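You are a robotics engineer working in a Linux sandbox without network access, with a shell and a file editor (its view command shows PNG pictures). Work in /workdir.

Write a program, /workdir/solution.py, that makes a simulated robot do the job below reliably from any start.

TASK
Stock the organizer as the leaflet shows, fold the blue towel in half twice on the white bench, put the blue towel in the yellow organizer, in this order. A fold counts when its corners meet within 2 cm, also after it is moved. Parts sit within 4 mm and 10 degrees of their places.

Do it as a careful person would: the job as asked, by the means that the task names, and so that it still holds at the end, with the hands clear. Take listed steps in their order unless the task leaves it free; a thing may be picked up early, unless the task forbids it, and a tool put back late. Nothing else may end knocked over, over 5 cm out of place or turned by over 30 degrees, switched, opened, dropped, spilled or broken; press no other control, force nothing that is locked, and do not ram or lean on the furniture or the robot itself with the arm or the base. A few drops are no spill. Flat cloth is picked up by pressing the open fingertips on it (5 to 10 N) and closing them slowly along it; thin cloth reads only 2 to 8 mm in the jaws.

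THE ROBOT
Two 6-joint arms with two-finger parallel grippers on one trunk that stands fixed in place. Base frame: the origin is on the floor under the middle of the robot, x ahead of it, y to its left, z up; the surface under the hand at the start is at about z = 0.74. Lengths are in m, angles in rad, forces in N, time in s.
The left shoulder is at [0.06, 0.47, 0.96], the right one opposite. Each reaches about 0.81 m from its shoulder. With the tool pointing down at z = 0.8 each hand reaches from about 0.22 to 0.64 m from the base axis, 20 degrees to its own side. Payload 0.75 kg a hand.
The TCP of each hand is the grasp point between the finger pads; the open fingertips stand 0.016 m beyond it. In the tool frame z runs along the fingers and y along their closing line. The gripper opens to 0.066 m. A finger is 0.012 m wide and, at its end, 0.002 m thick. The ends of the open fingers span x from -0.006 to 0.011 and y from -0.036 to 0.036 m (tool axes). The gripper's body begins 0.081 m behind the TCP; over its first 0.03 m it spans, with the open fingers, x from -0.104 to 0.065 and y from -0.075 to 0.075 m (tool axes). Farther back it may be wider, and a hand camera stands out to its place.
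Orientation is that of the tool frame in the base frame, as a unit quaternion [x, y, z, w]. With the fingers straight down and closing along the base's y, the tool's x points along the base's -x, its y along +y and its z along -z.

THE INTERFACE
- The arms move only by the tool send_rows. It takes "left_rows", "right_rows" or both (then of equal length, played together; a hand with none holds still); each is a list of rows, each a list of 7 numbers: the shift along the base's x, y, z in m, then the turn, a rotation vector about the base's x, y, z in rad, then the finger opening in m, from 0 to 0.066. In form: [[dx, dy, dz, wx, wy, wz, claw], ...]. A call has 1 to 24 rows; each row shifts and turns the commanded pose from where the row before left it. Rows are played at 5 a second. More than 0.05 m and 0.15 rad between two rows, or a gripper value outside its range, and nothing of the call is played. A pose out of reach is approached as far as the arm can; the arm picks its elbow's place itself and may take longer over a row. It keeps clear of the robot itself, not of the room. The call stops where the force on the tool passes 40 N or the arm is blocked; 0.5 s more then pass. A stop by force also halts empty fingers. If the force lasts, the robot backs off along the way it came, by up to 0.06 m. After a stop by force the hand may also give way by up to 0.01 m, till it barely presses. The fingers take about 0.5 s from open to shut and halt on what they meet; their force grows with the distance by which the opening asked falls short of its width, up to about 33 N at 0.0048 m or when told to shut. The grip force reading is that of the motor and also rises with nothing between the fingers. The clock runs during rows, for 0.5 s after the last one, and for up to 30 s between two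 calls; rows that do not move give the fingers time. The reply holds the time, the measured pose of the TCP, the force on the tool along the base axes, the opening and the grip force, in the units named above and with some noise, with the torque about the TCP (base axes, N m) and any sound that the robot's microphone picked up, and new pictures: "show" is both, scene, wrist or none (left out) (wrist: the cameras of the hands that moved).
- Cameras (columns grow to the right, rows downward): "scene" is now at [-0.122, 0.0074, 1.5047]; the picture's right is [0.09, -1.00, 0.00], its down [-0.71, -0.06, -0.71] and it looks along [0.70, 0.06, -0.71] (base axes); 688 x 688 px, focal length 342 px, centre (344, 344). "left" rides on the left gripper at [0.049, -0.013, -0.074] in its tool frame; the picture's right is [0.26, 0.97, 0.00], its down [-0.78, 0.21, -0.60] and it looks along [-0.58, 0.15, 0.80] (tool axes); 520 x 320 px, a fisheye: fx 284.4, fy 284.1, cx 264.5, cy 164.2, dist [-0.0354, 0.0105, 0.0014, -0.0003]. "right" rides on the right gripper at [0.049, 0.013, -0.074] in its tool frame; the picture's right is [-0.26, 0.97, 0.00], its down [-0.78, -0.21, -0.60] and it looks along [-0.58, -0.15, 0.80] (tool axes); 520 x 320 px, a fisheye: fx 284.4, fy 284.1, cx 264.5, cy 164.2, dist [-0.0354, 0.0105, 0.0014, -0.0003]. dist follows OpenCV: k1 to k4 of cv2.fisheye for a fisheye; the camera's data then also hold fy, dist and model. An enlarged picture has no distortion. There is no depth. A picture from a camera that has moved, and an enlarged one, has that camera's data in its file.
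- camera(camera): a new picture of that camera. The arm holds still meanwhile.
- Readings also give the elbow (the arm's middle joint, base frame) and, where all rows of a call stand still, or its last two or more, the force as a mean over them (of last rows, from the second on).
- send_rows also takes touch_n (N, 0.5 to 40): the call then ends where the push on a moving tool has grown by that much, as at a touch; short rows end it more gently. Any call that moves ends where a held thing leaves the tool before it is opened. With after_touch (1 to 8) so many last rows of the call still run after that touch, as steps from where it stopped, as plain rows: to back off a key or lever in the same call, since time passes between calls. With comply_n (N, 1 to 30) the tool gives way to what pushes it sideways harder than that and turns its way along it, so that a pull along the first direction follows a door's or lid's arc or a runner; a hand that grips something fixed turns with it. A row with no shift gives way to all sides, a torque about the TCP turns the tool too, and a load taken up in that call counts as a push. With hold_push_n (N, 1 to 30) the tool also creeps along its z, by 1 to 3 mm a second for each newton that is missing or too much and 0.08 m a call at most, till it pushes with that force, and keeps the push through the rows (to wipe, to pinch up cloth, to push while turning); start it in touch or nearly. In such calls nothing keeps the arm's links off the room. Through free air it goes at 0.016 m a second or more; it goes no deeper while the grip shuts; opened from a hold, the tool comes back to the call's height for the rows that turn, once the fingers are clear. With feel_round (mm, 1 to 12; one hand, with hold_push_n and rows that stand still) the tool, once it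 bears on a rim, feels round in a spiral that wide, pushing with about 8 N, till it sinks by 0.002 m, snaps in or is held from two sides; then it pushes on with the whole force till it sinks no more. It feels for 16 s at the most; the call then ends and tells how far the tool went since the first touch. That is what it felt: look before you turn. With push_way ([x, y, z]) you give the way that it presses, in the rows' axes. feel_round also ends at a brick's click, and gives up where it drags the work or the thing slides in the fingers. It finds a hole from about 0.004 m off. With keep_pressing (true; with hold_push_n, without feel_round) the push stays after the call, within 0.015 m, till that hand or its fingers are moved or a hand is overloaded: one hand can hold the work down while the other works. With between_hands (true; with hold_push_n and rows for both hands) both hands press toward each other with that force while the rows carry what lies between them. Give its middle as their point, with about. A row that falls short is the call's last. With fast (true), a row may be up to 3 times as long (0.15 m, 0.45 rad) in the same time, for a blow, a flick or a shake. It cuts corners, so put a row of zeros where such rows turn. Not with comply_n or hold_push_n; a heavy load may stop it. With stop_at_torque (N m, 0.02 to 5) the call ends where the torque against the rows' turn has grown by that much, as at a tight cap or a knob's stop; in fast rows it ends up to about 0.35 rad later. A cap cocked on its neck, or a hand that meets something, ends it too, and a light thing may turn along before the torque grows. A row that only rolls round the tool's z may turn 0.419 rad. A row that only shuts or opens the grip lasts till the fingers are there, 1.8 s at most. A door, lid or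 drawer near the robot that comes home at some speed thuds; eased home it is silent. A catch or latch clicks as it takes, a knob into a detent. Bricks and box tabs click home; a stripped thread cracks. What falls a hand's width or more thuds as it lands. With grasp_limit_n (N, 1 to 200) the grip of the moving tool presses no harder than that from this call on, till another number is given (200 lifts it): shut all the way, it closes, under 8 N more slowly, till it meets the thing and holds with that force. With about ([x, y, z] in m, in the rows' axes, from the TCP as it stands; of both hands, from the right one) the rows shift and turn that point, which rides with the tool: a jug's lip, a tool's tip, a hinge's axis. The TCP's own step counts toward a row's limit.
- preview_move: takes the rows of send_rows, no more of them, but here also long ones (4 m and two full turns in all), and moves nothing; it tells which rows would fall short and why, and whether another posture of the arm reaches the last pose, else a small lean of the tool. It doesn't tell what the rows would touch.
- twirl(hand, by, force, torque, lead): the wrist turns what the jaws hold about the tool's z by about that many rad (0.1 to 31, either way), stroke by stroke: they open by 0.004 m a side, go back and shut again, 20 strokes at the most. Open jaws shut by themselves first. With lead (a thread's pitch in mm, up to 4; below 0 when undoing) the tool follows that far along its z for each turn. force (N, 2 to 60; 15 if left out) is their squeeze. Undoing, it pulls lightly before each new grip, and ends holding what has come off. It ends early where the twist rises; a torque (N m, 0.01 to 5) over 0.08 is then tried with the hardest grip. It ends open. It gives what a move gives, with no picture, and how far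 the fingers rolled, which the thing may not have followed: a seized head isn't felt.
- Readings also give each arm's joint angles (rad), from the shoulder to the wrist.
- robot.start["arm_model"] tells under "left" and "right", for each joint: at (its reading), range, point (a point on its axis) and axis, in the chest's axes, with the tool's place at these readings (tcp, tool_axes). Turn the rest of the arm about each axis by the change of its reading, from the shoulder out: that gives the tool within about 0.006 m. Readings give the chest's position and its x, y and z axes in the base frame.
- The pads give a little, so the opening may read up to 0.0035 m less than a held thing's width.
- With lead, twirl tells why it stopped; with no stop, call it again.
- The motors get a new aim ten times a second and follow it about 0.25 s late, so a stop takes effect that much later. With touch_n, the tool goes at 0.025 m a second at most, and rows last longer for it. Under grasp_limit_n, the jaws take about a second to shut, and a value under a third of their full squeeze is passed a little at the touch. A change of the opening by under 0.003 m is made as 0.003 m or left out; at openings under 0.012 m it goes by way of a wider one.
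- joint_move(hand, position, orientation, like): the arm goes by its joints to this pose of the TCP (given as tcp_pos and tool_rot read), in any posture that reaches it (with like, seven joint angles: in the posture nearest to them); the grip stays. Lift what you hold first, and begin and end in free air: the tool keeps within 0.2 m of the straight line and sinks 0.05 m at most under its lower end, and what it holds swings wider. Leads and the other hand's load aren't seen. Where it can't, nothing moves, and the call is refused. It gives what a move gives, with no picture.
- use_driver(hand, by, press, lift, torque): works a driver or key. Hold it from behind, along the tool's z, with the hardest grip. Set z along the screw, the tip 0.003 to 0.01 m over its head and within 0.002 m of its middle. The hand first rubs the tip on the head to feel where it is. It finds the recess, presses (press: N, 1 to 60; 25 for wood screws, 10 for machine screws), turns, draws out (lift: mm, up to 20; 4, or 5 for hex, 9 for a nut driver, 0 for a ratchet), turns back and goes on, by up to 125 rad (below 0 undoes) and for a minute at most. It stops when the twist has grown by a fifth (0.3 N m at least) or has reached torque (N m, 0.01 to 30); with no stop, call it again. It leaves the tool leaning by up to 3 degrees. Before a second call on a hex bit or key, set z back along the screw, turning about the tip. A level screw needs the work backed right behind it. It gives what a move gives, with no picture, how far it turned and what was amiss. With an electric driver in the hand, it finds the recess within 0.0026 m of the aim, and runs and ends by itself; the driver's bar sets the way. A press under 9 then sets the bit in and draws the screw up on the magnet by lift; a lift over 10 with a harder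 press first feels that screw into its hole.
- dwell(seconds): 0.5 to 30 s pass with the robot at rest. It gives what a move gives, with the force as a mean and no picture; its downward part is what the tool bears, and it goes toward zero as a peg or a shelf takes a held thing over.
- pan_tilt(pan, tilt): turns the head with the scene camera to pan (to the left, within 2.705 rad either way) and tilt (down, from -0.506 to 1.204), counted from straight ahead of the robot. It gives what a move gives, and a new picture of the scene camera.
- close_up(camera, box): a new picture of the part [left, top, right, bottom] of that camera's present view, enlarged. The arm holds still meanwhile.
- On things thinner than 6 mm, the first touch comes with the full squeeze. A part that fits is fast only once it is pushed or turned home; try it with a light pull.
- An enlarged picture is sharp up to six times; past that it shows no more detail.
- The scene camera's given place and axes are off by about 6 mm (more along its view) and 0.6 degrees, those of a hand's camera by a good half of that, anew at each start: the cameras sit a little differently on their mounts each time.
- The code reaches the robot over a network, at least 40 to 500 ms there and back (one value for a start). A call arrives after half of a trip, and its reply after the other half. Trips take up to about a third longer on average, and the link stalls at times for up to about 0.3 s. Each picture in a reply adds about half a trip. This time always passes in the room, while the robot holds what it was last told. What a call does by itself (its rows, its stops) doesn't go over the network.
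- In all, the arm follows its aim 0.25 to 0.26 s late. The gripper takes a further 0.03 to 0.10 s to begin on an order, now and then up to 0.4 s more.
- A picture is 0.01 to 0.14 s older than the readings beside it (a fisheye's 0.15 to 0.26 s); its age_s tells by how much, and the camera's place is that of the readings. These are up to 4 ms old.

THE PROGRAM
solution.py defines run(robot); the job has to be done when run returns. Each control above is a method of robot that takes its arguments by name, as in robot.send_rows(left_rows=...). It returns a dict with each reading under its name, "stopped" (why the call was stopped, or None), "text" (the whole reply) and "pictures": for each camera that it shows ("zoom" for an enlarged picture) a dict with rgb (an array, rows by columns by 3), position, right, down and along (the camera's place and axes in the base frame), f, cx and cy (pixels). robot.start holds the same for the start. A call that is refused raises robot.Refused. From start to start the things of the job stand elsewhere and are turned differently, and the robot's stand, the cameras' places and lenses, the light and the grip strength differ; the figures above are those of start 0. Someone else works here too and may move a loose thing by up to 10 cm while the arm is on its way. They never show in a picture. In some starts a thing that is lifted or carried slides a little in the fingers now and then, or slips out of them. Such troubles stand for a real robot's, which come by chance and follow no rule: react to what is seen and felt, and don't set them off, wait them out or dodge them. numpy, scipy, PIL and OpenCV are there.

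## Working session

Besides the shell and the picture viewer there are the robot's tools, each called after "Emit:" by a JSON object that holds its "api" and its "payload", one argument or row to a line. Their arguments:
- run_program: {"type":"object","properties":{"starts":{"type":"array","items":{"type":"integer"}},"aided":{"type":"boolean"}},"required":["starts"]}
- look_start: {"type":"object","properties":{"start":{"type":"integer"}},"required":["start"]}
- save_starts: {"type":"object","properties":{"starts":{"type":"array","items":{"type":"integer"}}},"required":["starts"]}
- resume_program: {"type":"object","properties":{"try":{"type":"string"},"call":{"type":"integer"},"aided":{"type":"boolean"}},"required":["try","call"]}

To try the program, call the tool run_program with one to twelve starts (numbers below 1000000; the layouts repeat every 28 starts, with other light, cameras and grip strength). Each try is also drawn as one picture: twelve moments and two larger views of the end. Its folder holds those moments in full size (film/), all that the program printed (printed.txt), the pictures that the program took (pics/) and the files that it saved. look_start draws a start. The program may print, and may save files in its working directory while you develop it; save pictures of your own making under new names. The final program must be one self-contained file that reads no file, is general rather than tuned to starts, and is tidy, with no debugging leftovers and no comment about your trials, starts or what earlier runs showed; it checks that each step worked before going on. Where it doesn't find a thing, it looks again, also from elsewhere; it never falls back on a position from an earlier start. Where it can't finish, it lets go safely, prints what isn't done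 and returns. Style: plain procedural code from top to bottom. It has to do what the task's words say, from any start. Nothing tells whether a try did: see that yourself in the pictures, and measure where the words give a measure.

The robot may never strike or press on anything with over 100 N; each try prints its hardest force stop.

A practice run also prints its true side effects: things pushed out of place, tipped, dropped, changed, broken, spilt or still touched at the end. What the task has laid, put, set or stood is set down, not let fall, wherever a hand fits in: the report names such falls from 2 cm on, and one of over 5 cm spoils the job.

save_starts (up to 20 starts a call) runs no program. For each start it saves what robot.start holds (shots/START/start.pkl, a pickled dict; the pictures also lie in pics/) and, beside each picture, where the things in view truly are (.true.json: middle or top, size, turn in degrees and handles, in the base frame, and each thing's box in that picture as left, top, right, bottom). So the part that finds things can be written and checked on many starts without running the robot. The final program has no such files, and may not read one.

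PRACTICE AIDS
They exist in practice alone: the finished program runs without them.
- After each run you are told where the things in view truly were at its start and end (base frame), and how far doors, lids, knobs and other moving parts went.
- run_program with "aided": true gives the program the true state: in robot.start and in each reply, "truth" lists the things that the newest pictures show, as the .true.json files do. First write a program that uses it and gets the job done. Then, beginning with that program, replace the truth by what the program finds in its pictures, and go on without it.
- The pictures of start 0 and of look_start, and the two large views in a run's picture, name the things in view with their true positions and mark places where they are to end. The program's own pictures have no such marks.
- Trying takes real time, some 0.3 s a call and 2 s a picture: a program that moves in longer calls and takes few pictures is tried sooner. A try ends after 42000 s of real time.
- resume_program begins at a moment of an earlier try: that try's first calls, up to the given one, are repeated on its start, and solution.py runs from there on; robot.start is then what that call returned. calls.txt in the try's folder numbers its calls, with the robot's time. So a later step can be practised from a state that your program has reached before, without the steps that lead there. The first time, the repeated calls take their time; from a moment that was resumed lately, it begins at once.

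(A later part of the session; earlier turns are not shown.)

```bash
cd /workdir; cat dev/p5_towel.py
```

```text
# ---------------------------------------------------------------- seeing the towel

CLOTH = BENCH + 0.002
SIDES = np.array([0.297, 0.333])
# Where the towel is, where grips on it have failed, toward which heading its corners lie while it is folded, and how often it was handled.
TOWEL = {'middle': np.array([0.5, 0.3]), 'missed': [], 'loose': None, 'steps': 0}


def is_blue(rgb):
    colour = cv2.GaussianBlur(rgb.astype(np.float32), (0, 0), 0.7)
    return (colour[..., 2] > 1.25 * colour[..., 0] + 4) & (colour[..., 2] > 1.05 * colour[..., 1])


def area_of(outline):
    return cross(outline, np.roll(outline, -1, 0)).sum() / 2


def centre_of(outline):
    ahead = np.roll(outline, -1, 0)
    return cross(outline, ahead) @ (outline + ahead) / (6 * area_of(outline))


def towel_outline(camera):
    """The outline of the towel on the bench, counterclockwise in steps of 2 mm."""
    grid = level_grid((0.55, 0.2), 0.68, 0.001, CLOTH)[260:-300]
    blue = is_blue(sample(camera, grid)) & (grid[..., :2] @ TOP['inward'][1] > TOP['edges'][1])
    blue = cv2.morphologyEx(blue.astype(np.uint8), cv2.MORPH_CLOSE, np.ones((3, 3)))
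    contours = cv2.findContours(blue, cv2.RETR_EXTERNAL, cv2.CHAIN_APPROX_NONE)[0]
    contour = max(contours, key=cv2.contourArea, default=None)
    if contour is None or cv2.contourArea(contour) < 4000:
        return None
    points = grid[contour[:, 0, 1], contour[:, 0, 0], :2]
    points = (np.roll(points, 1, 0) + points + np.roll(points, -1, 0)) / 3
    if area_of(points) < 0:
        points = points[::-1]
    along = np.r_[0, np.cumsum(norm(np.diff(points, axis=0)))]
    return np.column_stack([np.interp(np.arange(0, along[-1], 0.002), along, points[:, k]) for k in (0, 1)])


def outline_corners(outline):
    """The points of the outline that can be taken between the fingers, with how much each is like a true corner."""
    ahead, behind = np.roll(outline, -14, 0) - outline, np.roll(outline, 14, 0) - outline
    angles = np.arctan2(cross(ahead, behind), (ahead * behind).sum(1)) % (2 * np.pi)
    found = []
    for index in np.argsort(angles):
        if angles[index] > 2.45:
            break
        if any(norm(outline[index] - other['point']) < 0.04 for other in found):
            continue
        straight = []
        for way in (1, -1):
            side = outline[(index + way * np.arange(2, 160)) % len(outline)]
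            lengths = [n for n in range(8, 158, 6) if np.abs(cross(side[:n] - side[0], unit(side[n] - side[0]))).max() < 0.004]
            straight.append(0.002 * max(lengths, default=4))
        square = np.exp(-((angles[index] - np.pi / 2) / 0.6) ** 2)
        found.append({'point': outline[index], 'inward': unit(unit(ahead[index]) + unit(behind[index])),
                      'angle': angles[index], 'straight': straight,
                      'quality': square * (0.4 + 0.3 * sum(min(length / 0.15, 1) for length in straight))})
    return found


def edge_length(pair):
    return norm(pair['left']['point'] - pair['right']['point'])


def frame_of(pair):
    """The ways along the edge between two corners, from right to left, and away from the robot."""
    along = unit(pair['left']['point'] - pair['right']['point'])
    return along, np.array([along[1], -along[0]])


def box_of(outline):
    """The smallest box round an outline: its middle, its long and short side and the long one's heading."""
    middle, (a, b), angle = cv2.minAreaRect(outline.astype(np.float32))
    return np.array(middle), max(a, b), min(a, b), np.radians(angle) + np.pi / 2 * (b > a)


def fit_sides(outline):
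    """Where the outline's four sides meet, counterclockwise from near right, how much of each corner is missing, and how crooked the sides are."""
    middle, _, _, angle = box_of(outline)
    turn = rot_z(wrap(4 * angle) / 4)[:2, :2]
    local = (outline - middle) @ turn
    room, lines, crooked = np.abs(local).max(0) - np.abs(local), [], 0
    for axis, sign in ((0, -1), (1, -1), (0, 1), (1, 1)):
        points = local[(sign * local[:, axis] > 0) & (room[:, axis] < 0.06) & (room[:, 1 - axis] > 0.035)]
        if len(points) < 20:
            return None, np.full(4, np.inf), np.inf
        slope, offset = np.polyfit(points[:, 1 - axis], points[:, axis], 1)
        crooked = max(crooked, np.abs(points[:, axis] - slope * points[:, 1 - axis] - offset).max())
        lines.append(np.r_[np.roll([1, -slope], axis), -offset])
    meets = np.cross(lines, np.roll(lines, -1, 0))
    corners = middle + meets[:, :2] / meets[:, 2:] @ turn.T
    return corners, cKDTree(outline).query(corners)[0], crooked


def side_lengths(corners):
    """The lengths of the near, right, far and left side."""
    return norm(corners - np.roll(corners, 1, 0))


def look_at_towel(robot):
    """The towel's outline in the scene camera's view."""
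    stand_aside(robot)
    middle = at(TOWEL['middle'], CLOTH)
    for half in (0.25, 0.36, 0.6, 0.3):
        camera = scene_zoom(robot, middle, half)
        outline = towel_outline(camera)
        if outline is not None:
            middle = at(centre_of(outline), CLOTH)
            pixels = project(camera, np.column_stack([outline, np.full(len(outline), CLOTH)]))
            if pixels.min() > 4 and (pixels.max(0) < np.subtract(camera['rgb'].shape[1::-1], 5)).all():
                TOWEL['middle'] = middle[:2]
                TOWEL['camera'] = camera  #dev
                learn_offset(outline)  #dev
                return outline
    raise GiveUp('the towel is not to be seen')


def corner_in(camera, corner, within=0.025):
    """Where a camera shows this corner, or None."""
    grid = level_grid(corner['point'], within + 0.007, 0.0005, CLOTH)
    blue = cv2.morphologyEx(is_blue(sample(camera, grid)).astype(np.uint8), cv2.MORPH_OPEN, np.ones((3, 3)))
    shifts = grid[blue > 0, :2] - corner['point']
    if len(shifts) < 200:
        return None
    depth = shifts @ corner['inward'] + 0.3 * np.abs(cross(shifts, corner['inward']))
    shift = shifts[depth < depth.min() + 0.001].mean(0)
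    return corner['point'] + shift if norm(shift) < within else None


def edge_in(camera, point, front, level=CLOTH):
    """How far beyond a point a camera shows the towel's edge that faces this heading. Or None."""
    steps = np.stack(np.meshgrid(np.arange(0.025, -0.025, -0.0005), np.arange(-0.025, 0.025, 0.001)), -1)
    blue = is_blue(sample(camera, on_organizer(steps, level, np.r_[point, front])))
    rows = blue.any(1) & ~blue[:, 0]
    return np.percentile(steps[0, np.argmax(blue[rows], 1), 0], 70) if rows.sum() > 15 else None


def stack_spread(camera, corner, inward, level):
    """How far apart a camera shows the layers at a corner of the folded towel, along its two sides:
    from the steps in the outline, and from the dark lines that edges draw on the layers under them."""
    steps = np.stack(np.meshgrid(*[np.arange(-0.03, 0.07, 0.0005)] * 2, indexing='ij'), -1)
    patch = sample(camera, on_organizer(steps, level, np.r_[corner, inward - np.pi / 4]))
    blue = cv2.morphologyEx(is_blue(patch).astype(np.uint8), cv2.MORPH_CLOSE, np.ones((5, 5)))
    if blue.mean() < 0.1:
        return np.full(2, np.inf)
    rim = max(cv2.findContours(blue, cv2.RETR_EXTERNAL, cv2.CHAIN_APPROX_NONE)[0], key=cv2.contourArea)[:, 0, ::-1].astype(float)
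    rim = sum(np.roll(rim if area_of(rim) > 0 else rim[::-1], shift, 0) for shift in (-1, 0, 1)) / 3
    ahead, behind = unit(np.roll(rim, -7, 0) - rim), unit(np.roll(rim, 7, 0) - rim)
    found = rim[(cross(ahead, behind) > 0) & ((ahead * behind).sum(1) > -0.77) & (rim.max(1) < 190)]
    if not len(found):
        return np.full(2, np.inf)
    grey, inmost = cv2.GaussianBlur(patch.sum(2).astype(np.float32), (0, 0), 0.8), found.max(0)
    for axis, shape in enumerate(((1, 9), (9, 1))):
        dark = cv2.blur(cv2.morphologyEx(grey, cv2.MORPH_BLACKHAT, np.ones(shape)) / grey.clip(1), shape)
        dark = np.moveaxis((dark > 0.08) & (blue > 0), axis, 0)[min(int(found[:, axis].max()) + 16, 190):][:50]
        inmost[1 - axis] = max(inmost[1 - axis], np.median((dark * np.arange(len(blue))).max(1)))
    return 0.0005 * (inmost - found.min(0))


def spread_at(robot, corners, k, level=CLOTH):
    """How far apart the layers lie at one of the four corners, along the side that follows it and the one before it."""
    inward = bearing(unit(corners[[(k + 1) % 4, k - 1]] - corners[k]).sum(0))
    camera = scene_zoom(robot, at(corners[k] + 0.028 * heading(inward), level), 0.075)
    dump(camera, 'stack'); log('   stack', k, stack_spread(camera, corners[k], inward, level).round(3))
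    return stack_spread(camera, corners[k], inward, level)


# ---------------------------------------------------------------- handling cloth

BODY_RIMS = np.array([np.add(middle, np.multiply(half, (x, y, 1))) for middle, half in BODY for x in (-1, 1)
                      for y in np.linspace(-1, 1, int(half[1] / 0.012) + 1)])


def leaning(hand, point, axes, toward, angles, tip=None):
    """The poses with the fingertips at a point that lean further by these angles toward a heading, and which of them are possible."""
    axes = rot_z(toward) @ rot_y(-angles) @ rot_z(-toward) @ axes
    positions = point - np.einsum('nij,nj->ni', axes, low_tip(axes) if tip is None else tip + 0 * axes[:, 0])
    fine = reaches(hand, positions, axes) & reaches(hand, positions - 0.008 * UP, axes)
    return positions, axes, fine & (sunk(TOP['heights'], BODY_RIMS, positions, axes) < -0.006)


def reaching(hand, point, yaw, lean=0, pitch=0, toward=None, most=1.2, tip=None):
    """The pose with the fingertips at a point that leans so much, or more or less toward a heading as the reach asks for. Or None."""
    toward = bearing(point - SHOULDER[hand]) if toward is None else toward
    more = np.arange(-max(lean, 0), most, 0.02)
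    positions, axes, fine = leaning(hand, point, rot_y(pitch) @ tool(yaw, lean), toward, more, tip)
    best = np.argmin(np.abs(more) + 25 * strain(hand, positions, axes) + 10 * ~fine)
    return (positions[best], axes[best]) if fine.any() else None


def level_tips(hand, point, yaw, lean=0, most=0.8):
    """As reaching, with both fingertips at the same height."""
    outward = heading(yaw) @ (point - SHOULDER[hand])[:2] > 0
    return reaching(hand, point, yaw, lean, 0, yaw if outward else yaw + np.pi, most - lean if outward else min(most, 0.5))


def effort(hand, pose):
    return np.arccos(min(-pose[1][2, 2], 1)) + 15 * strain(hand, *pose)


def rolled(pose, yaw, angle):
    """The pose turned about its fingertips so that the finger to the left of the heading yaw stands higher."""
    axes = rot(angle * at(heading(yaw), 0)) @ pose[1]
    return pose[0] + (pose[1] - axes) @ low_tip(axes), axes


def tips(hand):
    return point_of(hand, ARM[hand]['tip'])


def holds_cloth(hand):
    return 'tip' in ARM[hand] and ARM[hand]['width'] > 0.0008


def follow_on(robot, paths, **options):
    """Follows the paths to their ends, also where the joints' friction is read as a force and stops the call."""
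    count, done = max(map(len, paths.values())), 0
    paths = {hand: [tcp(hand)] + path + path[-1:] * (count - len(path)) for hand, path in paths.items()}
    for _ in range(3):
        reply = follow(robot, {hand: path[done + 1:] for hand, path in paths.items()}, **options)
        if not reply['stopped']:
            break
        done = min(np.argmin(sum(norm([pose[0] for pose in path] - tcp(hand)[0]) for hand, path in paths.items())), count - 1)
    return reply


def hover(robot, grips, show='wrist'):
    """Brings each hand's open fingertips over the pose of its grip. Returns the hands' cameras."""
    paths = {}
    for hand, grip in grips.items():
        (position, axes), path = grip['pose'], [tcp(hand)]
        if norm((path[0][0] - position)[:2]) > 0.05:
            path += line(hand, path[-1], (at(position, 0.89) - 0.03 * axes[:, 2] * [1, 1, 0], axes), 0.048)
        paths[hand] = path[1:] + line(hand, path[-1], (position + 0.035 * UP, axes), 0.048)
        ARM[hand]['grip'] = grip['opening']
    if not show:
        return follow_on(robot, paths)
    pictures = follow_on(robot, {hand: path + path[-1:] * 3 for hand, path in paths.items()}, show=show)['pictures']
    return {hand: hand_camera(pictures[hand], hand, ARM[hand]['read'], ARM[hand]['error']) if hand in pictures
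            else hand_view(robot, hand) for hand in grips}


def press_down(robot, grips, within=None):
    """Sets the fingertips down from just over their poses, making up for where the joints' friction leaves them."""
    poses = {hand: grip['pose'] for hand, grip in grips.items()}
    follow(robot, {hand: line(hand, tcp(hand), (position + (0.005 if within else 0.01) * UP, axes), 0.02) for hand, (position, axes) in poses.items()})
    for hand, (position, axes) in poses.items() if within else ():
        log('    over', mm(tcp(hand)[0] - position))
        aim(robot, hand, low_tip(axes), position + axes @ low_tip(axes), within)
        log('    aimed', mm(tcp(hand)[0] + tcp(hand)[1] @ low_tip(axes) - position - axes @ low_tip(axes)))
    depths = {hand: np.interp(norm(tcp(hand)[0] - SHOULDER[hand]), [0.35, 0.55], [0.004, 0.007]) for hand in grips}
    if within:
        follow(robot, {hand: [(at(tcp(hand)[0], position[2] - depths[hand] / 2), tcp(hand)[1])] for hand, (position, _) in poses.items()})
    else:
        follow(robot, {hand: line(hand, tcp(hand), (position - at(0.5 * (tcp(hand)[0] - position), depths[hand]), axes), 0.007)
                       for hand, (position, axes) in poses.items()})
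    for hand, grip in grips.items():
        ARM[hand].update(tip=low_tip(grip['pose'][1]), yaw=grip['yaw'], lean=grip.get('lean', 0), pitch=0, inner=grip.get('inner', 0))
    log('    down', *[(mm(tips(hand) - p - a @ low_tip(a)), mm(turn_between(a, tcp(hand)[1]))) for hand, (p, a) in poses.items()])


def bear_down(robot, grips, push):
    """Builds up the push under the fingertips and makes up for how the soft arms bend under it, so that both fingers bear alike."""
    for turns, ahead in enumerate((push, 0, 0, 0, 0)):
        commands, slants = {}, []
        for hand, grip in grips.items():
            (position, axes), outward = tcp(hand), at(unit((tcp(hand)[0] - SHOULDER[hand])[:2]), 0)
            slants.append(axes[2, 1] - grip['pose'][1][2, 1])
            turn = 0.002 * ahead * np.cross(UP, outward) + 1.3 * slants[-1] * np.cross(UP, axes[:, 1])
            commands[hand] = [(-0.0008 * share * ahead * outward, rot(share * turn) @ DOWN) for share in (0, 0.3, 0.6, 1, 1)]
        log('    bear', *[(mm(tips(hand) - grip['pose'][0] - grip['pose'][1] @ ARM[hand]['tip']), mm(slant), int(ARM[hand]['force'][2])) for slant, (hand, grip) in zip(slants, grips.items())])
        if turns > 1 and np.abs(slants).max() < 0.004:
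            break
        send(robot, commands, {hand: [ARM[hand]['grip']] * 4 for hand in grips}, hold_push_n=push, push_way=[0, 0, -1])


def rub(robot, goals, push, step=0.007):
    """Moves each hand's fingers slowly to an opening while their tips press and drift by a shift."""
< truncated lines 282-506 >
...s + np.arange(-4, 4) * np.pi / 4] for hand in ARM}
    options = {hand: [(yaw, poses) for yaw, poses in found if None not in poses and abs(yaw_of(hand, poses[-1]) - yaw_of(hand, poses[0]) - turn) < 1]
               for hand, found in options.items()}
    choices = [(min(min(map(hands_gap, left, right)), 0.06) - 0.01 * max(effort('left', pose) for pose in left)
                - 0.01 * max(effort('right', pose) for pose in right) - 0.002 * (abs(yaw_of('left', left[0])) + abs(yaw_of('right', right[0]) - 1)), a, b)
               for a, left in options['left'] for b, right in options['right'] if min(map(hands_gap, left, right)) > 0.025]
    if not choices:
        return False
    yaws = dict(zip(ARM, max(choices)[1:]))
    paths = {hand: path(hand, yaw, int(max(norm(place - middle) / 0.02, abs(turn) / 0.1)) + 4) for hand, yaw in yaws.items()}
    log('   wheel', max(choices), axis, turn)
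    grips = {hand: {'pose': (poses[0][0] + 0.002 * UP, poses[0][1]), 'yaw': yaws[hand], 'opening': 0} for hand, poses in paths.items()}
    hover(robot, grips, None)
    press_down(robot, grips)
    follow(robot, {hand: [(position + min(tips(hand)[2] - CLOTH - 0.002, 0.01) * UP, axes) for position, axes in poses[:1] * 2 + poses]
                   for hand, poses in paths.items()}, hold_push_n=8, push_way=[0, 0, -1])
    log('   wheeled', *[(mm(tcp(hand)[0] - paths[hand][-1][0]), ARM[hand]['force']) for hand in ARM])
    leave_cloth(robot, list(ARM))
    TOWEL['middle'] = place
    return True


# ---------------------------------------------------------------- pulling the towel open

def room_at(points):
    """How far points are inside the free part of the bench."""
    return np.min([bench_margin(points), organizer_gap(points), leaflet_gap(points)], axis=0)


def within_reach(hand, points):
    return (0.2 < norm(points - SHOULDER[hand][:2])) & (norm(points - SHOULDER[hand][:2]) < 0.655)


def worth_trying(outline):
    """The outline's corners other than the ends of a fold, those counting less where a grip has failed."""
    return [dict(corner, quality=corner['quality'] * 0.2 ** sum(norm(corner['point'] - point) < 0.03 for point in TOWEL['missed']))
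            for corner in outline_corners(outline) if TOWEL['loose'] is None or corner['inward'] @ heading(TOWEL['loose']) < -0.4]


def trail(body, way, lengths):
    """A flat thing is dragged by a point, its middle lying at body from there. Returns its turn and its travel."""
    arm = 1.2 * norm(body)
    before = wrap(bearing(-body) - way)
    after = 2 * np.arctan(np.tan(before / 2) * np.exp(-lengths / arm))
    return after - before, lengths + arm * np.log(np.cos(before / 2) ** 2 / np.cos(after / 2) ** 2)


def possible_drags(hand, hull, centre, corner):
    """For each drag by this corner that the room allows: its end, the towel's turn and the towel's travel."""
    point, lengths, drags = corner['point'], np.arange(0.04, 0.5, 0.025), []
    least = min(room_at(hull).min() - 0.02, 0.0)
    for way in bearing(point - centre) + np.radians(np.arange(-90, 91, 10)):
        turns, travels = trail(centre - point, way, lengths)
        ends = point + lengths[:, None] * heading(way)
        hulls = ends[:, None] + (hull - point) @ np.swapaxes(rot_z(turns), 1, 2)[:, :2, :2]
        fine = (room_at(hulls).min(1) > least) & (room_at(ends) > 0.035) & within_reach(hand, ends) & (organizer_gap(ends) > 0.055)
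        for k in range(np.argmin(np.r_[fine, False])):
            drags.append({'hand': hand, 'corner': corner, 'end': ends[k], 'turn': turns[k], 'travel': travels[k],
                          'way': way, 'hull': hulls[k], 'body': centre - point})
    return drags


def carried(drag, points):
    return drag['end'] + (points - drag['corner']['point']) @ rot_z(drag['turn'])[:2, :2].T


def plan_drag(outline, history):
    """The drag that pulls out the most cloth or brings a corner to the right hand, also counting the next one. Or None."""
    hull = cv2.approxPolyDP(cv2.convexHull(outline.astype(np.float32)), 0.006, True)[:, 0].astype(float)
    centre, corners = centre_of(outline), worth_trying(outline)
    for corner in corners:
        out = unit(corner['point'] - centre)
        corner['short'] = max(norm(SIDES) - np.ptp(hull @ out), 0)
        corner['fresh'] = 1 / (1 + 3 * sum(weight * max(out @ way, 0) ** 4 for way, weight in history))

    def gain(drag):
        corner, right = drag['corner'], SHOULDER['right'][:2]
        spread = min(drag['travel'], 1.6 * corner['short'] + 0.02, 0.28)
        handed = ramp(norm(drag['end'] - right), 0.68, 0.6) - ramp(norm(corner['point'] - right), 0.68, 0.6)
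        return corner['quality'] * corner['fresh'] * (spread + 0.25 * max(handed, 0)) * (1 - 0.25 * abs(drag['turn']))

    best = (0, None)
    for corner in corners:
        hand = next((hand for hand in ARM if can_take(hand, corner, 0)), None)
        drags = sorted(possible_drags(hand, hull, centre, corner) if hand else [], key=lambda drag: -gain(drag))
        for drag in drags[:6] + drags[6::12]:
            later = [0]
            for other in corners:
                moved = dict(other, point=carried(drag, other['point']))
                if other is not corner and other['quality'] > 0.25 and within_reach('left', moved['point']) and room_at(moved['point']) > 0.01:
                    later += map(gain, possible_drags('left', drag['hull'], carried(drag, centre), moved))
            score = gain(drag) + 0.3 * max(later) + 0.1 * min(room_at(drag['hull']).min(), 0)
            if score > best[0]:
                best = (score, drag)
    return best[1]


def drag_towel(robot, drag):
    hand, corner = drag['hand'], drag['corner']
    if not take_corner(robot, hand, corner, drag['turn']):
        return False
    start, way = tips(hand)[:2], []
    length = norm(drag['end'] - start)
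    for gone in np.linspace(0, length, 8)[1:]:
        way.append([*(start + gone * unit(drag['end'] - start)), CLOTH + min(0.014, 0.004 + 0.2 * (length - gone)),
                    ARM[hand]['yaw'] + trail(drag['body'], drag['way'], gone)[0]])
    lead_cloth(robot, {hand: way})
    smooth_out(robot, [hand])
    TOWEL['middle'] = carried(drag, corner['point'] + drag['body'])
    return True


def fold_corner():
    """Where the towel's near right corner is to lie for folding."""
    x = max(TOP['edges'][0] + 0.04, 0.3)
    return np.array([x, max(organizer_corners()[:, 1].max() + 0.04, np.interp(x, [0.3, 0.4], [0.01, -0.04]))])


def hang_out(robot, hand):
    """Lifts the towel by the one hand that holds it till it hangs free, and draws it out on the bench."""
    (x, y), start, yaw = fold_corner(), tips(hand)[:2], wrap(ARM[hand]['yaw'])
    first, last = ((x + 0.1, y + 0.05), (x + 0.12, y + 0.42)) if hand == 'left' else ((x + 0.06, y + 0.08), (x + 0.16, y + 0.06))
    first, last, ARM[hand]['yaw'] = np.array(first), np.array(last), yaw
    end = -0.5 * SIDE[hand] + np.clip(yaw + 0.5 * SIDE[hand], -1.2, 1.2)
    ARM[hand]['lean'], TOWEL['loose'] = 0, None
    lead_cloth(robot, {hand: [[*start, max(tips(hand)[2], BENCH + 0.12), yaw], [start[0], max(start[1], first[1] - 0.1), BENCH + 0.35, end],
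                              [*first, BENCH + 0.45, end]]}, 0.04)
    robot.dwell(seconds=1)
    lead_cloth(robot, {hand: [[*(first + share * (last - first)), BENCH + z, end]
                              for share, z in ((0.12, 0.39), (0.45, 0.24), (0.85, 0.08), (1, 0.02))]})
    smooth_out(robot, [hand])
    TOWEL['middle'] = (first + last) / 2


def shake_out(robot, outline):
    """Hangs a tangled towel from one point, which leaves a true corner lying free at its other end."""
    corners = sorted(worth_trying(outline), key=lambda corner: -corner['quality'])
    for hand, corner in [(hand, corner) for hand in ARM for corner in corners if corner['quality'] > 0.15 and can_take(hand, corner, 0)][:1]:
        if take_top_corner(robot, hand, corner, 0):
            return hang_out(robot, hand)
    inside = outline[::10] + 0.03 * unit(centre_of(outline) - outline[::10])
    for hand in ARM:
        for point in inside[np.argsort(-room_at(inside))]:
            yaw = bearing(point - SHOULDER[hand][:2])
            pose = level_tips(hand, at(point, CLOTH + 0.003), yaw)
            if (pose is not None and (room_at(point) > 0.02 or beyond_tray(point) < -0.04)
                    and all(norm(point - missed) > 0.03 for missed in TOWEL['missed'])):
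                grips = {hand: {'pose': pose, 'yaw': yaw, 'opening': OPEN, 'drift': (0, 0)}}
                hover(robot, grips)
                TOWEL['missed'].append(point)
                return close_on_cloth(robot, grips, step=0.013) and hang_out(robot, hand)
    raise GiveUp('the towel lies out of reach')


def turn_for(pair):
    return wrap(np.pi / 2 - bearing(pair['left']['point'] - pair['right']['point']))


def best_pair(outline):
    """The two corners, one for each hand, that most likely are the ends of one edge. Returns that likelihood too."""
    corners, best = worth_trying(outline), (0, None)
    for pair in ({'right': right, 'left': left} for right in corners for left in corners if left is not right):
        edge, turn = bearing(pair['left']['point'] - pair['right']['point']), turn_for(pair)
        angles = np.array([wrap(edge - bearing(pair['right']['inward'])), wrap(bearing(pair['left']['inward']) - edge - np.pi)])
        square = np.exp(-np.sum(((angles * np.sign(angles.sum()) - np.pi / 4) / 0.55) ** 2))
        score = (np.sqrt(pair['left']['quality'] * pair['right']['quality']) * (0.25 + 0.75 * square) * (1 - 0.1 * abs(turn))
                 * ramp(edge_length(pair), 0.18, 0.27) * ramp(edge_length(pair), 0.36, 0.34)
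                 * np.prod([ramp(norm(pair[hand]['point'] - SHOULDER[hand][:2]), 0.95, 0.58) for hand in ARM]))
        if score > best[0] and abs(turn) < 1.9 and all(can_take(hand, pair[hand], turn) for hand in ARM):
            best = (score, pair)
    return best


def lead_edge(robot, stations, width, y, step=0.03):
    """Carries the edge held by both hands through stations (x, z over the bench), square to the robot, so wide and about y."""
    edge = tips('left') - tips('right')
    start = np.r_[(tips('left') + tips('right')) / 2, norm(edge), wrap(bearing(edge) - np.pi / 2)]
    goals = np.array([[x, y, BENCH + z, width, 0] for x, z in stations])
    states = np.vstack([np.linspace(start, goals[0], 7)[1:], goals[1:]])
    return lead_cloth(robot, {hand: [[*(state[:2] + SIDE[hand] * state[3] / 2 * heading(state[4] + np.pi / 2)), state[2],
                                      ARM[hand]['yaw'] + state[4] - start[4]] for state in states] for hand in ARM}, step)


def near_edge(y):
    return (TOP['edges'][0] - TOP['inward'][0, 1] * y) / TOP['inward'][0, 0]


def lay_over_edge(robot, hang, width, y, end, pitch=0):
    """Lowers the end of what hangs so long from the hands in front of the bench, and draws it over the edge onto the bench
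    till the hands are at the end. So it comes to lie smooth, with nothing tucked under.
    With the left fingers pitched back, the layers between them bend less and stay even."""
    edge, rest = near_edge(y), hang - 0.06
    x = max(edge - 0.055, 0.215)
    lead_edge(robot, [(x + 0.04, hang + 0.005), (x - 0.005, hang + 0.005)], width, y)
    if pitch:
        lead_cloth(robot, {'left': [[*tips('left'), ARM['left']['yaw'], ARM['left']['lean'], pitch]]})
    note(robot.dwell(seconds=0.6))
    lead_edge(robot, [(x, rest)], width, y, 0.02)
    peek(robot, 'gap', at_=np.array([x + 0.03, y, BENCH + hang / 2]), half=0.22)
    return lead_edge(robot, [(edge + 0.25 * rest, 0.82 * rest), (edge + 0.68 * rest, 0.45 * rest + 0.01), (min(edge + rest, end - 0.04), 0.035),
                             (end - 0.025, 0.016), (end, 0.01)], width, y, 0.025)


def drop_out(robot):
    """Lays the towel down after a hand has lost it."""
    for hand in ARM:
        if 'tip' in ARM[hand] and not holds_cloth(hand):
            let_go(robot, [hand])
    for hand in ARM:
        if 'tip' in ARM[hand]:
            stand_aside(robot)
            hang_out(robot, hand)


def span():
    return norm(tips('left') - tips('right'))


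def draw_taut(robot):
    """Parts the hands till the edge between them holds them back."""
    def part(step):
        before = span()
        lead_cloth(robot, {'left': [[*(tips('left') + [0, step, 0]), ARM['left']['yaw']]]}, 0.008)
        log('     part', mm(span()), mm(span() - before), ARM['left']['force'])
        return span() - before

    while span() < 0.315 and part(0.015) > 0.009:
        pass
    part(-0.008)


def corner_again(robot, corner):
    """The corner as it lies now that the towel may have been shifted."""
    outline = towel_outline(scene_zoom(robot, at(corner['point'], CLOTH), 0.25))
    alike = [other for other in (outline_corners(outline) if outline is not None else [])
             if other['inward'] @ corner['inward'] > 0.7 and norm(other['point'] - corner['point']) < 0.07]
    return min(alike, key=lambda other: norm(other['point'] - corner['point']), default=corner)


def spread_towel(robot, pair, take):
    """Hangs the towel from two corners and lays it on the bench with them far from the robot. Tells whether it took hold."""
    if not take(robot, 'right', pair['right'], turn_for(pair)):
        return False
    if not take(robot, 'left', corner_again(robot, pair['left']), turn_for(pair)):
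        smooth_out(robot, ['right'])
        return False
    (near, right), width, TOWEL['loose'] = fold_corner(), np.clip(span() - 0.01, 0.2, 0.29), None
    log('   spread', mm(edge_length(pair)), mm(span()), [ARM[hand]['width'] for hand in ARM])
    if (lead_cloth(robot, {hand: [[*tips(hand)[:2], BENCH + 0.08, ARM[hand]['yaw']]] for hand in ARM})
            and lead_edge(robot, [(near, 0.33)], width, right + 0.012 + width / 2, 0.04)):
        draw_taut(robot)
    if not all(map(holds_cloth, ARM)):
        drop_out(robot)
        return True
    width, length = span(), SIDES[int(span() < 0.302)]
    y = right + 0.012 + width / 2
    end = min(near_edge(y) + length + 0.012, 0.045 + np.sqrt(0.73 ** 2 - (right + 0.482) ** 2))
    lay_over_edge(robot, length - 0.01, width, y, end)
    peek(robot, 'laid', at_=np.array([end - 0.15, y, CLOTH]), half=0.24)
    for hand in ARM:
        ARM[hand]['inner'] = abs(ARM[hand]['inner']) * np.sign(heading(ARM[hand]['yaw'] + np.pi / 2) @ [-1, -SIDE[hand]])
    smooth_out(robot, list(ARM))
    TOWEL['middle'] = np.array([end - length / 2, y])
    return True


def pull_in(robot, outline):
    """Draws a towel that hangs over the bench's near edge farther onto it. Tells whether there was room."""
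    middle, way = centre_of(outline), min(room_at(outline[outline[:, 0] > outline[:, 0].mean()] + [0.07, 0]).min() + 0.06, 0.07)
    point = middle + [0.25 * np.ptp(outline[:, 0]), 0]
    return way > 0.02 and any(shove(robot, place, place + [way, 0], 0) for place in (point, middle))
```

```bash
cd /workdir; cat dev/p6_fold.py; cat dev/e28.py
```

```text
# ---------------------------------------------------------------- folding the towel

# By the number of layers: how far from its sides the towel is pinched, and how far the hands part again as it hangs.
INSET, TAUT = {1: 0.016, 2: 0.02}, {1: 0.01, 2: 0.003}


def lies_as(outline, shares):
    """The corners of the towel, if it lies flat with these shares of its sides ahead and across. Else None."""
    corners, missing, crooked = fit_sides(outline)
    log('   fit', shares, corners is not None and (mm(side_lengths(corners)), mm(missing), mm(crooked), mm(corners[0])))
    if crooked < 0.008 and missing.max() < 0.016:
        for sides in (SIDES[::-1], SIDES):
            if np.abs(side_lengths(corners) - np.tile((sides * shares)[::-1], 2) - 0.003).max() < 0.0135:
                return corners
    return None


def folded_once(robot):
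    """The corners of the towel, if it lies folded in half with its ends meeting at the near side. Else None."""
    corners = lies_as(look_at_towel(robot), [0.5, 1])
    return corners if corners is not None and all(norm(spread_at(robot, corners, k)) < 0.015 for k in (0, 3)) else None


def folded_twice(robot):
    """Whether the towel lies folded in four with its corners meeting at the near left. Halves that lie askew widen the near side."""
    corners = lies_as(look_at_towel(robot), [0.5, 0.5])
    if corners is None:
        return False
    near, _, far, _ = side_lengths(corners)
    return norm(np.maximum(spread_at(robot, corners, 3), [near - far, 0])) < 0.0175


def side_grip(hand, point, along, opening, lean=0):
    """A hand's pinch on this point near the towel's side. Or None."""
    for yaw in bearing(-SIDE[hand] * along) + SIDE[hand] * np.array([0, 0.15, 0.3]):
        pose = level_tips(hand, at(point, CLOTH + 0.001), yaw, lean, 0.95)
        if pose is not None:
            return {'pose': pose, 'yaw': yaw, 'lean': np.arcsin(pose[1][:2, 2] @ heading(yaw)), 'opening': opening, 'drift': (0, 0)}
    return None


def flat_half(outline):
    """If the towel is spread and its near or far half lies flat: the middles of its sides, its length and its breadth. Else None."""
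    corners = sorted(outline_corners(outline), key=lambda corner: corner['point'][0])
    for pair in ({'right': right, 'left': left} for right in corners for left in corners if left is not right):
        length, breadth = SIDES[::-1] if edge_length(pair) < 0.309 else SIDES
        inward = frame_of(pair)[1] * np.sign(frame_of(pair)[1] @ (centre_of(outline) - pair['right']['point']))
        within = length / 2 + 0.02 - (outline - pair['right']['point']) @ inward
        if (abs(turn_for(pair)) > 0.5 or abs(edge_length(pair) - breadth + 0.002) > 0.012 or within.min() > 0.065 - length / 2
                or area_of(outline) < (0.87 if inward[0] > 0 else 0.96) * SIDES.prod()):
            continue
        half = outline[within > 0]
        found, missing, crooked = fit_sides(np.vstack([half, half + 2 * within[within > 0, None] * inward]))
        ends = [0, 3] if inward[0] > 0 else [1, 2]
        log('   half', ends, mm(edge_length(pair)), crooked < 1 and (mm(missing[ends]), mm(crooked)), mm(np.ptp(within)))
        if crooked < 0.0075 and missing[ends].max() < 0.02:
            for hand, point in zip(('right', 'left'), found[ends]):
                side = outline[np.argmin(norm(outline - point - length / 2 * inward))]
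                pair[hand] = {'point': point + (length / 2 + 0.002) * unit(side - point)}
            return pair, length, breadth
    return None


def middle_grips(pair, layers):
    """Both hands' pinches on the line between two points of the towel's sides. Or None."""
    along, ahead = frame_of(pair)
    nearer = {'left': 0.001, 'right': 0.001 if layers == 1 else np.interp(edge_length(pair), [0.148, 0.16], [0.003, -0.003])}
    for leans in ([(0, 0)], [(0.25, 0.6), (0.25, 0.72), (0.35, 0.72)])[layers - 1]:
        grips = {hand: side_grip(hand, pair[hand]['point'] - SIDE[hand] * INSET[layers] * along - nearer[hand] * ahead, along, 0.05, lean)
                 for hand, lean in zip(('left', 'right'), leans)}
        if all(grips.values()) and hands_gap(grips['left']['pose'], grips['right']['pose']) > 0.02:
            return grips
    return None


def fold_across(robot, pair, length, layers):
    """Lifts the towel by the line between the middles of its sides and lays both halves down with their ends toward the robot.
    Tells whether it did."""
    along, grips = frame_of(pair)[0], middle_grips(pair, layers)
    for hand, camera in hover(robot, grips).items():
        beyond = edge_in(camera, pair[hand]['point'], bearing(SIDE[hand] * along), CLOTH + 0.002 * (hand == 'right' and layers == 2))
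        shift, (position, axes) = np.clip(beyond or 0, -0.006, 0.012) * SIDE[hand] * along, grips[hand]['pose']
        pair[hand]['point'], grips[hand]['pose'] = pair[hand]['point'] + shift, (position + at(shift, 0), axes)
        dump(camera, 'side_' + hand[0]); log('   side edge', hand, beyond and mm(beyond), mm(pair[hand]['point']))
    if layers == 2: log('  first', gathers(True))  #dev
    if layers == 1:
        gather(robot, grips, 12)
    if (layers == 2 and not gather_twofold(robot, grips)) or not all(map(holds_cloth, ARM)):
        let_go(robot, [hand for hand in ARM if 'tip' in ARM[hand]], 0.05)
        return False
    if layers == 2: log('  gathered', gathers())  #dev
    log('   middle', layers, *[mm(tips(hand) - at(pair[hand]['point'], BENCH)) for hand in ARM], [round(float(ARM[hand]['lean']), 2) for hand in ARM], mm(span()), mm(edge_length(pair)), [ARM[hand]['width'] for hand in ARM])
    peek(robot, 'pinched', list(ARM) if layers > 1 else (), at_=at((pair['left']['point'] + pair['right']['point']) / 2, CLOTH), half=0.2)
    lay_by_crease(robot, pair, edge_length(pair) - 2 * INSET[layers] + TAUT[layers], length / 2 - 0.005, 0.45 * (layers - 1))
    return True


def lay_by_crease(robot, pair, width, hang, pitch):
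    """Lifts the towel, which the hands hold so wide apart on the crease between two points, and lays it down with its ends toward the robot."""
    along, y = frame_of(pair)[0], fold_corner()[1] + edge_length(pair) / 2
    ends, end = {hand: tips(hand)[:2] + SIDE[hand] * along * (width - span()) / 2 for hand in ARM}, near_edge(y) + 0.03 + hang
    held = lead_cloth(robot, {hand: [[*ends[hand], BENCH + z, bearing(-SIDE[hand] * along)] for z in (0.04, hang + 0.015)] for hand in ARM}, 0.025)
    log('    span', mm(span()), mm(width), ARM['left']['width'])
    peek(robot, 'hang', at_=at((ends['left'] + ends['right']) / 2, 0.83), half=0.2)
    if not held or not lay_over_edge(robot, hang, width, y, end, pitch):
        return drop_out(robot)
    peek(robot, 'landed', at_=np.array([end - 0.08, y, 0.75]), half=0.2)
    open_along(robot, np.array([1, 0]))
    leave_cloth(robot, list(ARM))
    TOWEL.update(middle=np.array([end - hang / 2, y]), loose=np.pi)


def open_along(robot, way):
    """Opens both hands while they go on a little way, which leaves the cloth lying."""
    send(robot, {hand: [(share * at(0.012 * way, 0.004), DOWN) for share in (0, 0.2, 0.6, 1, 1)] for hand in ARM},
         {hand: [0.012, 0.035, 0.05, 0.06] for hand in ARM})


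def curling(hand, point, inward, side, bite, roll, lean=0):
    """The grip on an edge: the finger on one side rests on the towel, the other comes up to it along the bench. Or None."""
    yaw, opening = wrap(bearing(inward) - side * np.pi / 2), bite + 0.014
    pose = level_tips(hand, at(point + (bite - opening / 2) * inward, CLOTH + 0.001), yaw, lean, 0.95)
    return pose and {'pose': rolled(pose, yaw, side * roll), 'yaw': yaw, 'lean': np.arcsin(pose[1][:2, 2] @ heading(yaw)), 'opening': opening,
                     'drift': opening / 2 * inward}


def side_middles(corners):
    return {'right': {'point': corners[:2].mean(0)}, 'left': {'point': corners[2:].mean(0)}}


def fold_again(robot, corners, length, breadth):
    """Turns the folded towel so that its open side faces left, and folds it across. Tells whether it did."""
    axis = bearing(corners[3] + corners[2] - corners[0] - corners[1])
    for _ in range(4):
        if abs(axis) > 0.3 or middle_grips(side_middles(corners), 2) is None:
            if not wheel(robot, corners.mean(0), axis, 0.1, fold_corner() + [length / 2 - 0.03, breadth / 2 - 0.005], -axis - 0.03):
                return False
            TOWEL['loose'] = np.pi / 2
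        elif fold_across(robot, side_middles(corners), length, 2):
            return True
        corners = lies_as(look_at_towel(robot), [1, 0.5])
        snap('turned'); log('  TURNED', true_gaps(), corners is not None)
        if corners is None:
            break
        axis = bearing(corners[1] + corners[2] - corners[0] - corners[3])
    return False


def open_towel(robot, outline, state):
    """Does one thing toward laying the towel flat: spreads it from two corners, pulls it in, drags it by a corner or shakes it out."""
    (score, pair), folded = best_pair(outline), TOWEL['loose'] is not None
    enough = 0.28 * 0.7 ** len(state['drags']) * np.interp(area_of(outline) / SIDES.prod(), [0.55, 0.8], [1, 0.3])
    state['tries'] += 1
    if score < 0.28 and np.sum(outline[:, 0] < TOP['edges'][0] + 0.012) > 12 and state['pulls'] < 2:
        snap('pull %.2f' % score)
        state['pulls'] += 1
        if pull_in(robot, outline):
            return
    drag = plan_drag(outline, state['drags']) if score < enough and not folded else None
    if state['tries'] > 7 + 3 * (score > 0.4) or (drag is None and score < 0.06):
        snap('shake %.2f' % score)
        shake_out(robot, outline)
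        state.update(drags=[], tries=0, pulls=0)
    elif drag is not None:
        snap('drag %.2f' % score, [(drag['corner']['point'], drag['end'])])
        if not drag_towel(robot, drag):
            return
        state['drags'] = [(rot_z(drag['turn'])[:2, :2] @ way, 0.6 * weight) for way, weight in state['drags'] + [(-unit(drag['body']), 1.6)]]
    else:
        snap('pair %.2f' % score, [(pair['right']['point'], pair['left']['point'])])
        if not spread_towel(robot, pair, take_top_corner if folded else take_corner):
            return
        state.update(drags=[], pulls=0)
    TOWEL['missed'].clear()


def fold_towel(robot):
    """Opens the towel and folds it twice, till the folds come out right. Tells whether they did."""
    state, failed = {'drags': [], 'tries': 0, 'pulls': 0}, 0
    while TOWEL['steps'] < 110:
        TOWEL['steps'] += 1
        outline = look_at_towel(robot)
        log('LOOK', 'area %.2f' % (area_of(outline) / SIDES.prod()))
        flat = flat_half(outline)
        if flat is None or middle_grips(flat[0], 1) is None or failed > 1:
            failed = 0
            open_towel(robot, outline, state)
            continue
        snap('fold')
        if not fold_across(robot, *flat[:2], 1):
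            failed += 1
            continue
        state.update(tries=0)
        half = folded_once(robot)
        snap('F1'); log('FOLD1', true_gaps(), half is not None)
        if half is not None and fold_again(robot, half, flat[2], flat[1] / 2):
            good = folded_twice(robot)
            snap('F2'); log('FOLD2', spread4(), true_gaps(), good)
            if good:
                return True
    return False


# ---------------------------------------------------------------- putting the towel away

TRAY, HALF_TRAY = np.array([0.055, 0]), np.array([0.106, 0.123])


def tray_entry():
    """The heading over the tray's nearest free wall, and how far that wall is from the tray's middle."""
    walls = ((-np.pi / 2, HALF_TRAY[1]), (np.pi, HALF_TRAY[0]), (np.pi / 2, HALF_TRAY[1]))
    return min(((wrap(ORGANIZER['pose'][2] + way), half) for way, half in walls), key=lambda wall: abs(wall[0] + np.pi / 2))


def turn_to(robot, outline, front, goal, place):
    """Shoves the folded towel to a place, with the side that faces the heading front toward the heading goal.
    Returns its outline and that side's heading."""
    for _ in range(3):
        middle, _, _, angle = box_of(outline)
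        front += wrap(4 * (angle - front)) / 4
        turn = wrap(goal - front)
        if abs(turn) < 0.22 and norm(place - middle) < 0.035:
            break
        if not any(shove(robot, middle, middle + share * (place - middle), turn) for share in (1, 0.7, 0.4, 0)):
            shove(robot, middle, place, 0)
            turn = 0
        outline, front = look_at_towel(robot), front + turn
        log('  TURNED', true_gaps(), box_of(outline))
    return outline, front + wrap(4 * (box_of(outline)[3] - front)) / 4


def crease_grip(point, front, bite=0.02):
    return curling('right', point, -heading(front), 1, bite, 0.2)


def take_crease(robot, outline, front):
    """Takes the folded towel by the very edge of the crease that faces this heading. Tells whether it holds it."""
    middle, way = box_of(outline)[0], heading(front)
    point = middle + ((outline - middle) @ way)[np.abs(cross(way, outline - middle)) < 0.01].max() * way
    for bite in (0.02, 0.027):
        grip = crease_grip(point, front, bite)
        beyond = grip and edge_in(hover(robot, {'right': grip})['right'], point, front, CLOTH + 0.005)
        log('   crease', beyond)
        point = point + (beyond or 0) * way
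        grip = crease_grip(point, front, bite)
        if beyond is not None and grip and close_on_cloth(robot, {'right': grip}, 8, 0.006):
            return True
    return False


def draw_into_tray(robot, depth):
    """Draws the held towel, which is so deep, over the wall into the tray and lets go."""
    (entry, half), tray = tray_entry(), on_organizer(TRAY + [0.012, 0], 0)[:2]
    peek(robot, 'T1', ['right'])
    end = min(depth / 2 - 0.01, half - 0.045)
    stations = ((-half - 0.027, 0.8), (-0.05, 0.8), (end, 0.78), (end, FLOOR + 0.014))
    lead_cloth(robot, {'right': [[*tips('right')[:2], 0.785, ARM['right']['yaw']]]
                       + [[*(tray + along * heading(entry)), z, entry + np.pi / 2] for along, z in stations]}, 0.02)
    peek(robot, 'T3', ['right'])
    let_go(robot, ['right'], 0.036)
    TOWEL.update(middle=tray, loose=entry + 3 * np.pi / 4)


def beyond_tray(outline):
    """How far the outline reaches over the tray's walls."""
    return (np.abs(in_organizer(outline) - TRAY) - HALF_TRAY).max()


def put_towel_in(robot):
    """Puts the folded towel, whose last crease faces ahead, in the tray. Tells whether it lies within the walls."""
    front, outline = 0, look_at_towel(robot)
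    for _ in range(6):
        (entry, half), tray, middle = tray_entry(), on_organizer(TRAY, 0)[:2], box_of(outline)[0]
        if beyond_tray(outline) < 0.006:
            return True
        if beyond_tray(middle[None]) < -0.03:
            shove(robot, middle, tray, 0, FLOOR + 0.002)
        else:
            if organizer_gap(outline).min() > -0.02:
                place = tray - (half + 0.125) * heading(entry)
                while crease_grip(place + 0.11 * heading(entry) + [0.02, 0.02], entry) is None and place[0] > 0.4:
                    place = place - [0.01, 0]
                outline, front = turn_to(robot, outline, front, entry, place)
                snap('staged')
                TOWEL['loose'] = front + 3 * np.pi / 4
            front += wrap(4 * (box_of(outline)[3] - front)) / 4
            if take_crease(robot, outline, front):
                draw_into_tray(robot, np.ptp(outline @ heading(front)))
        outline = look_at_towel(robot)
        snap('T', mid=(0.52, -0.15)); log('PUT', true_gaps(), box_of(outline), mm(beyond_tray(outline)))
    return beyond_tray(outline) < 0.006


def folded_in_tray(robot):
    """Whether the towel's corners still meet."""
    outline = look_at_towel(robot)
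    corners = fit_sides(outline)[0]
    if corners is None or not 0.85 < area_of(outline) / SIDES.prod() * 4 < 1.2:
        return False
    return norm(spread_at(robot, corners, np.argmax(corners @ heading(TOWEL['loose'])), FLOOR + 0.002)) < 0.0195

SPAN = 900
def run(robot):
    begin(robot); LIMIT[0] = TRUTH['time'] + SPAN
    try:
        look_over_bench(robot); back = make_room(robot)
        for n in NIPPLES: n.update(state='seated', middle=seat_of(n), axis=UP)
        TOP['towel'] = False; TOP['heights'] = widened(height_map(), 0.012)
        while fold_towel(robot):
            if LIMIT[0] - TRUTH['time'] < 60: LIMIT[0] = TRUTH['time'] + 60
            ok = put_towel_in(robot); log('IN', ok, ok and folded_in_tray(robot), spread4())
            if LIMIT[0] - TRUTH['time'] < 250: break
    except GiveUp as e: log('GIVEUP', e)
    look_away(robot)
```

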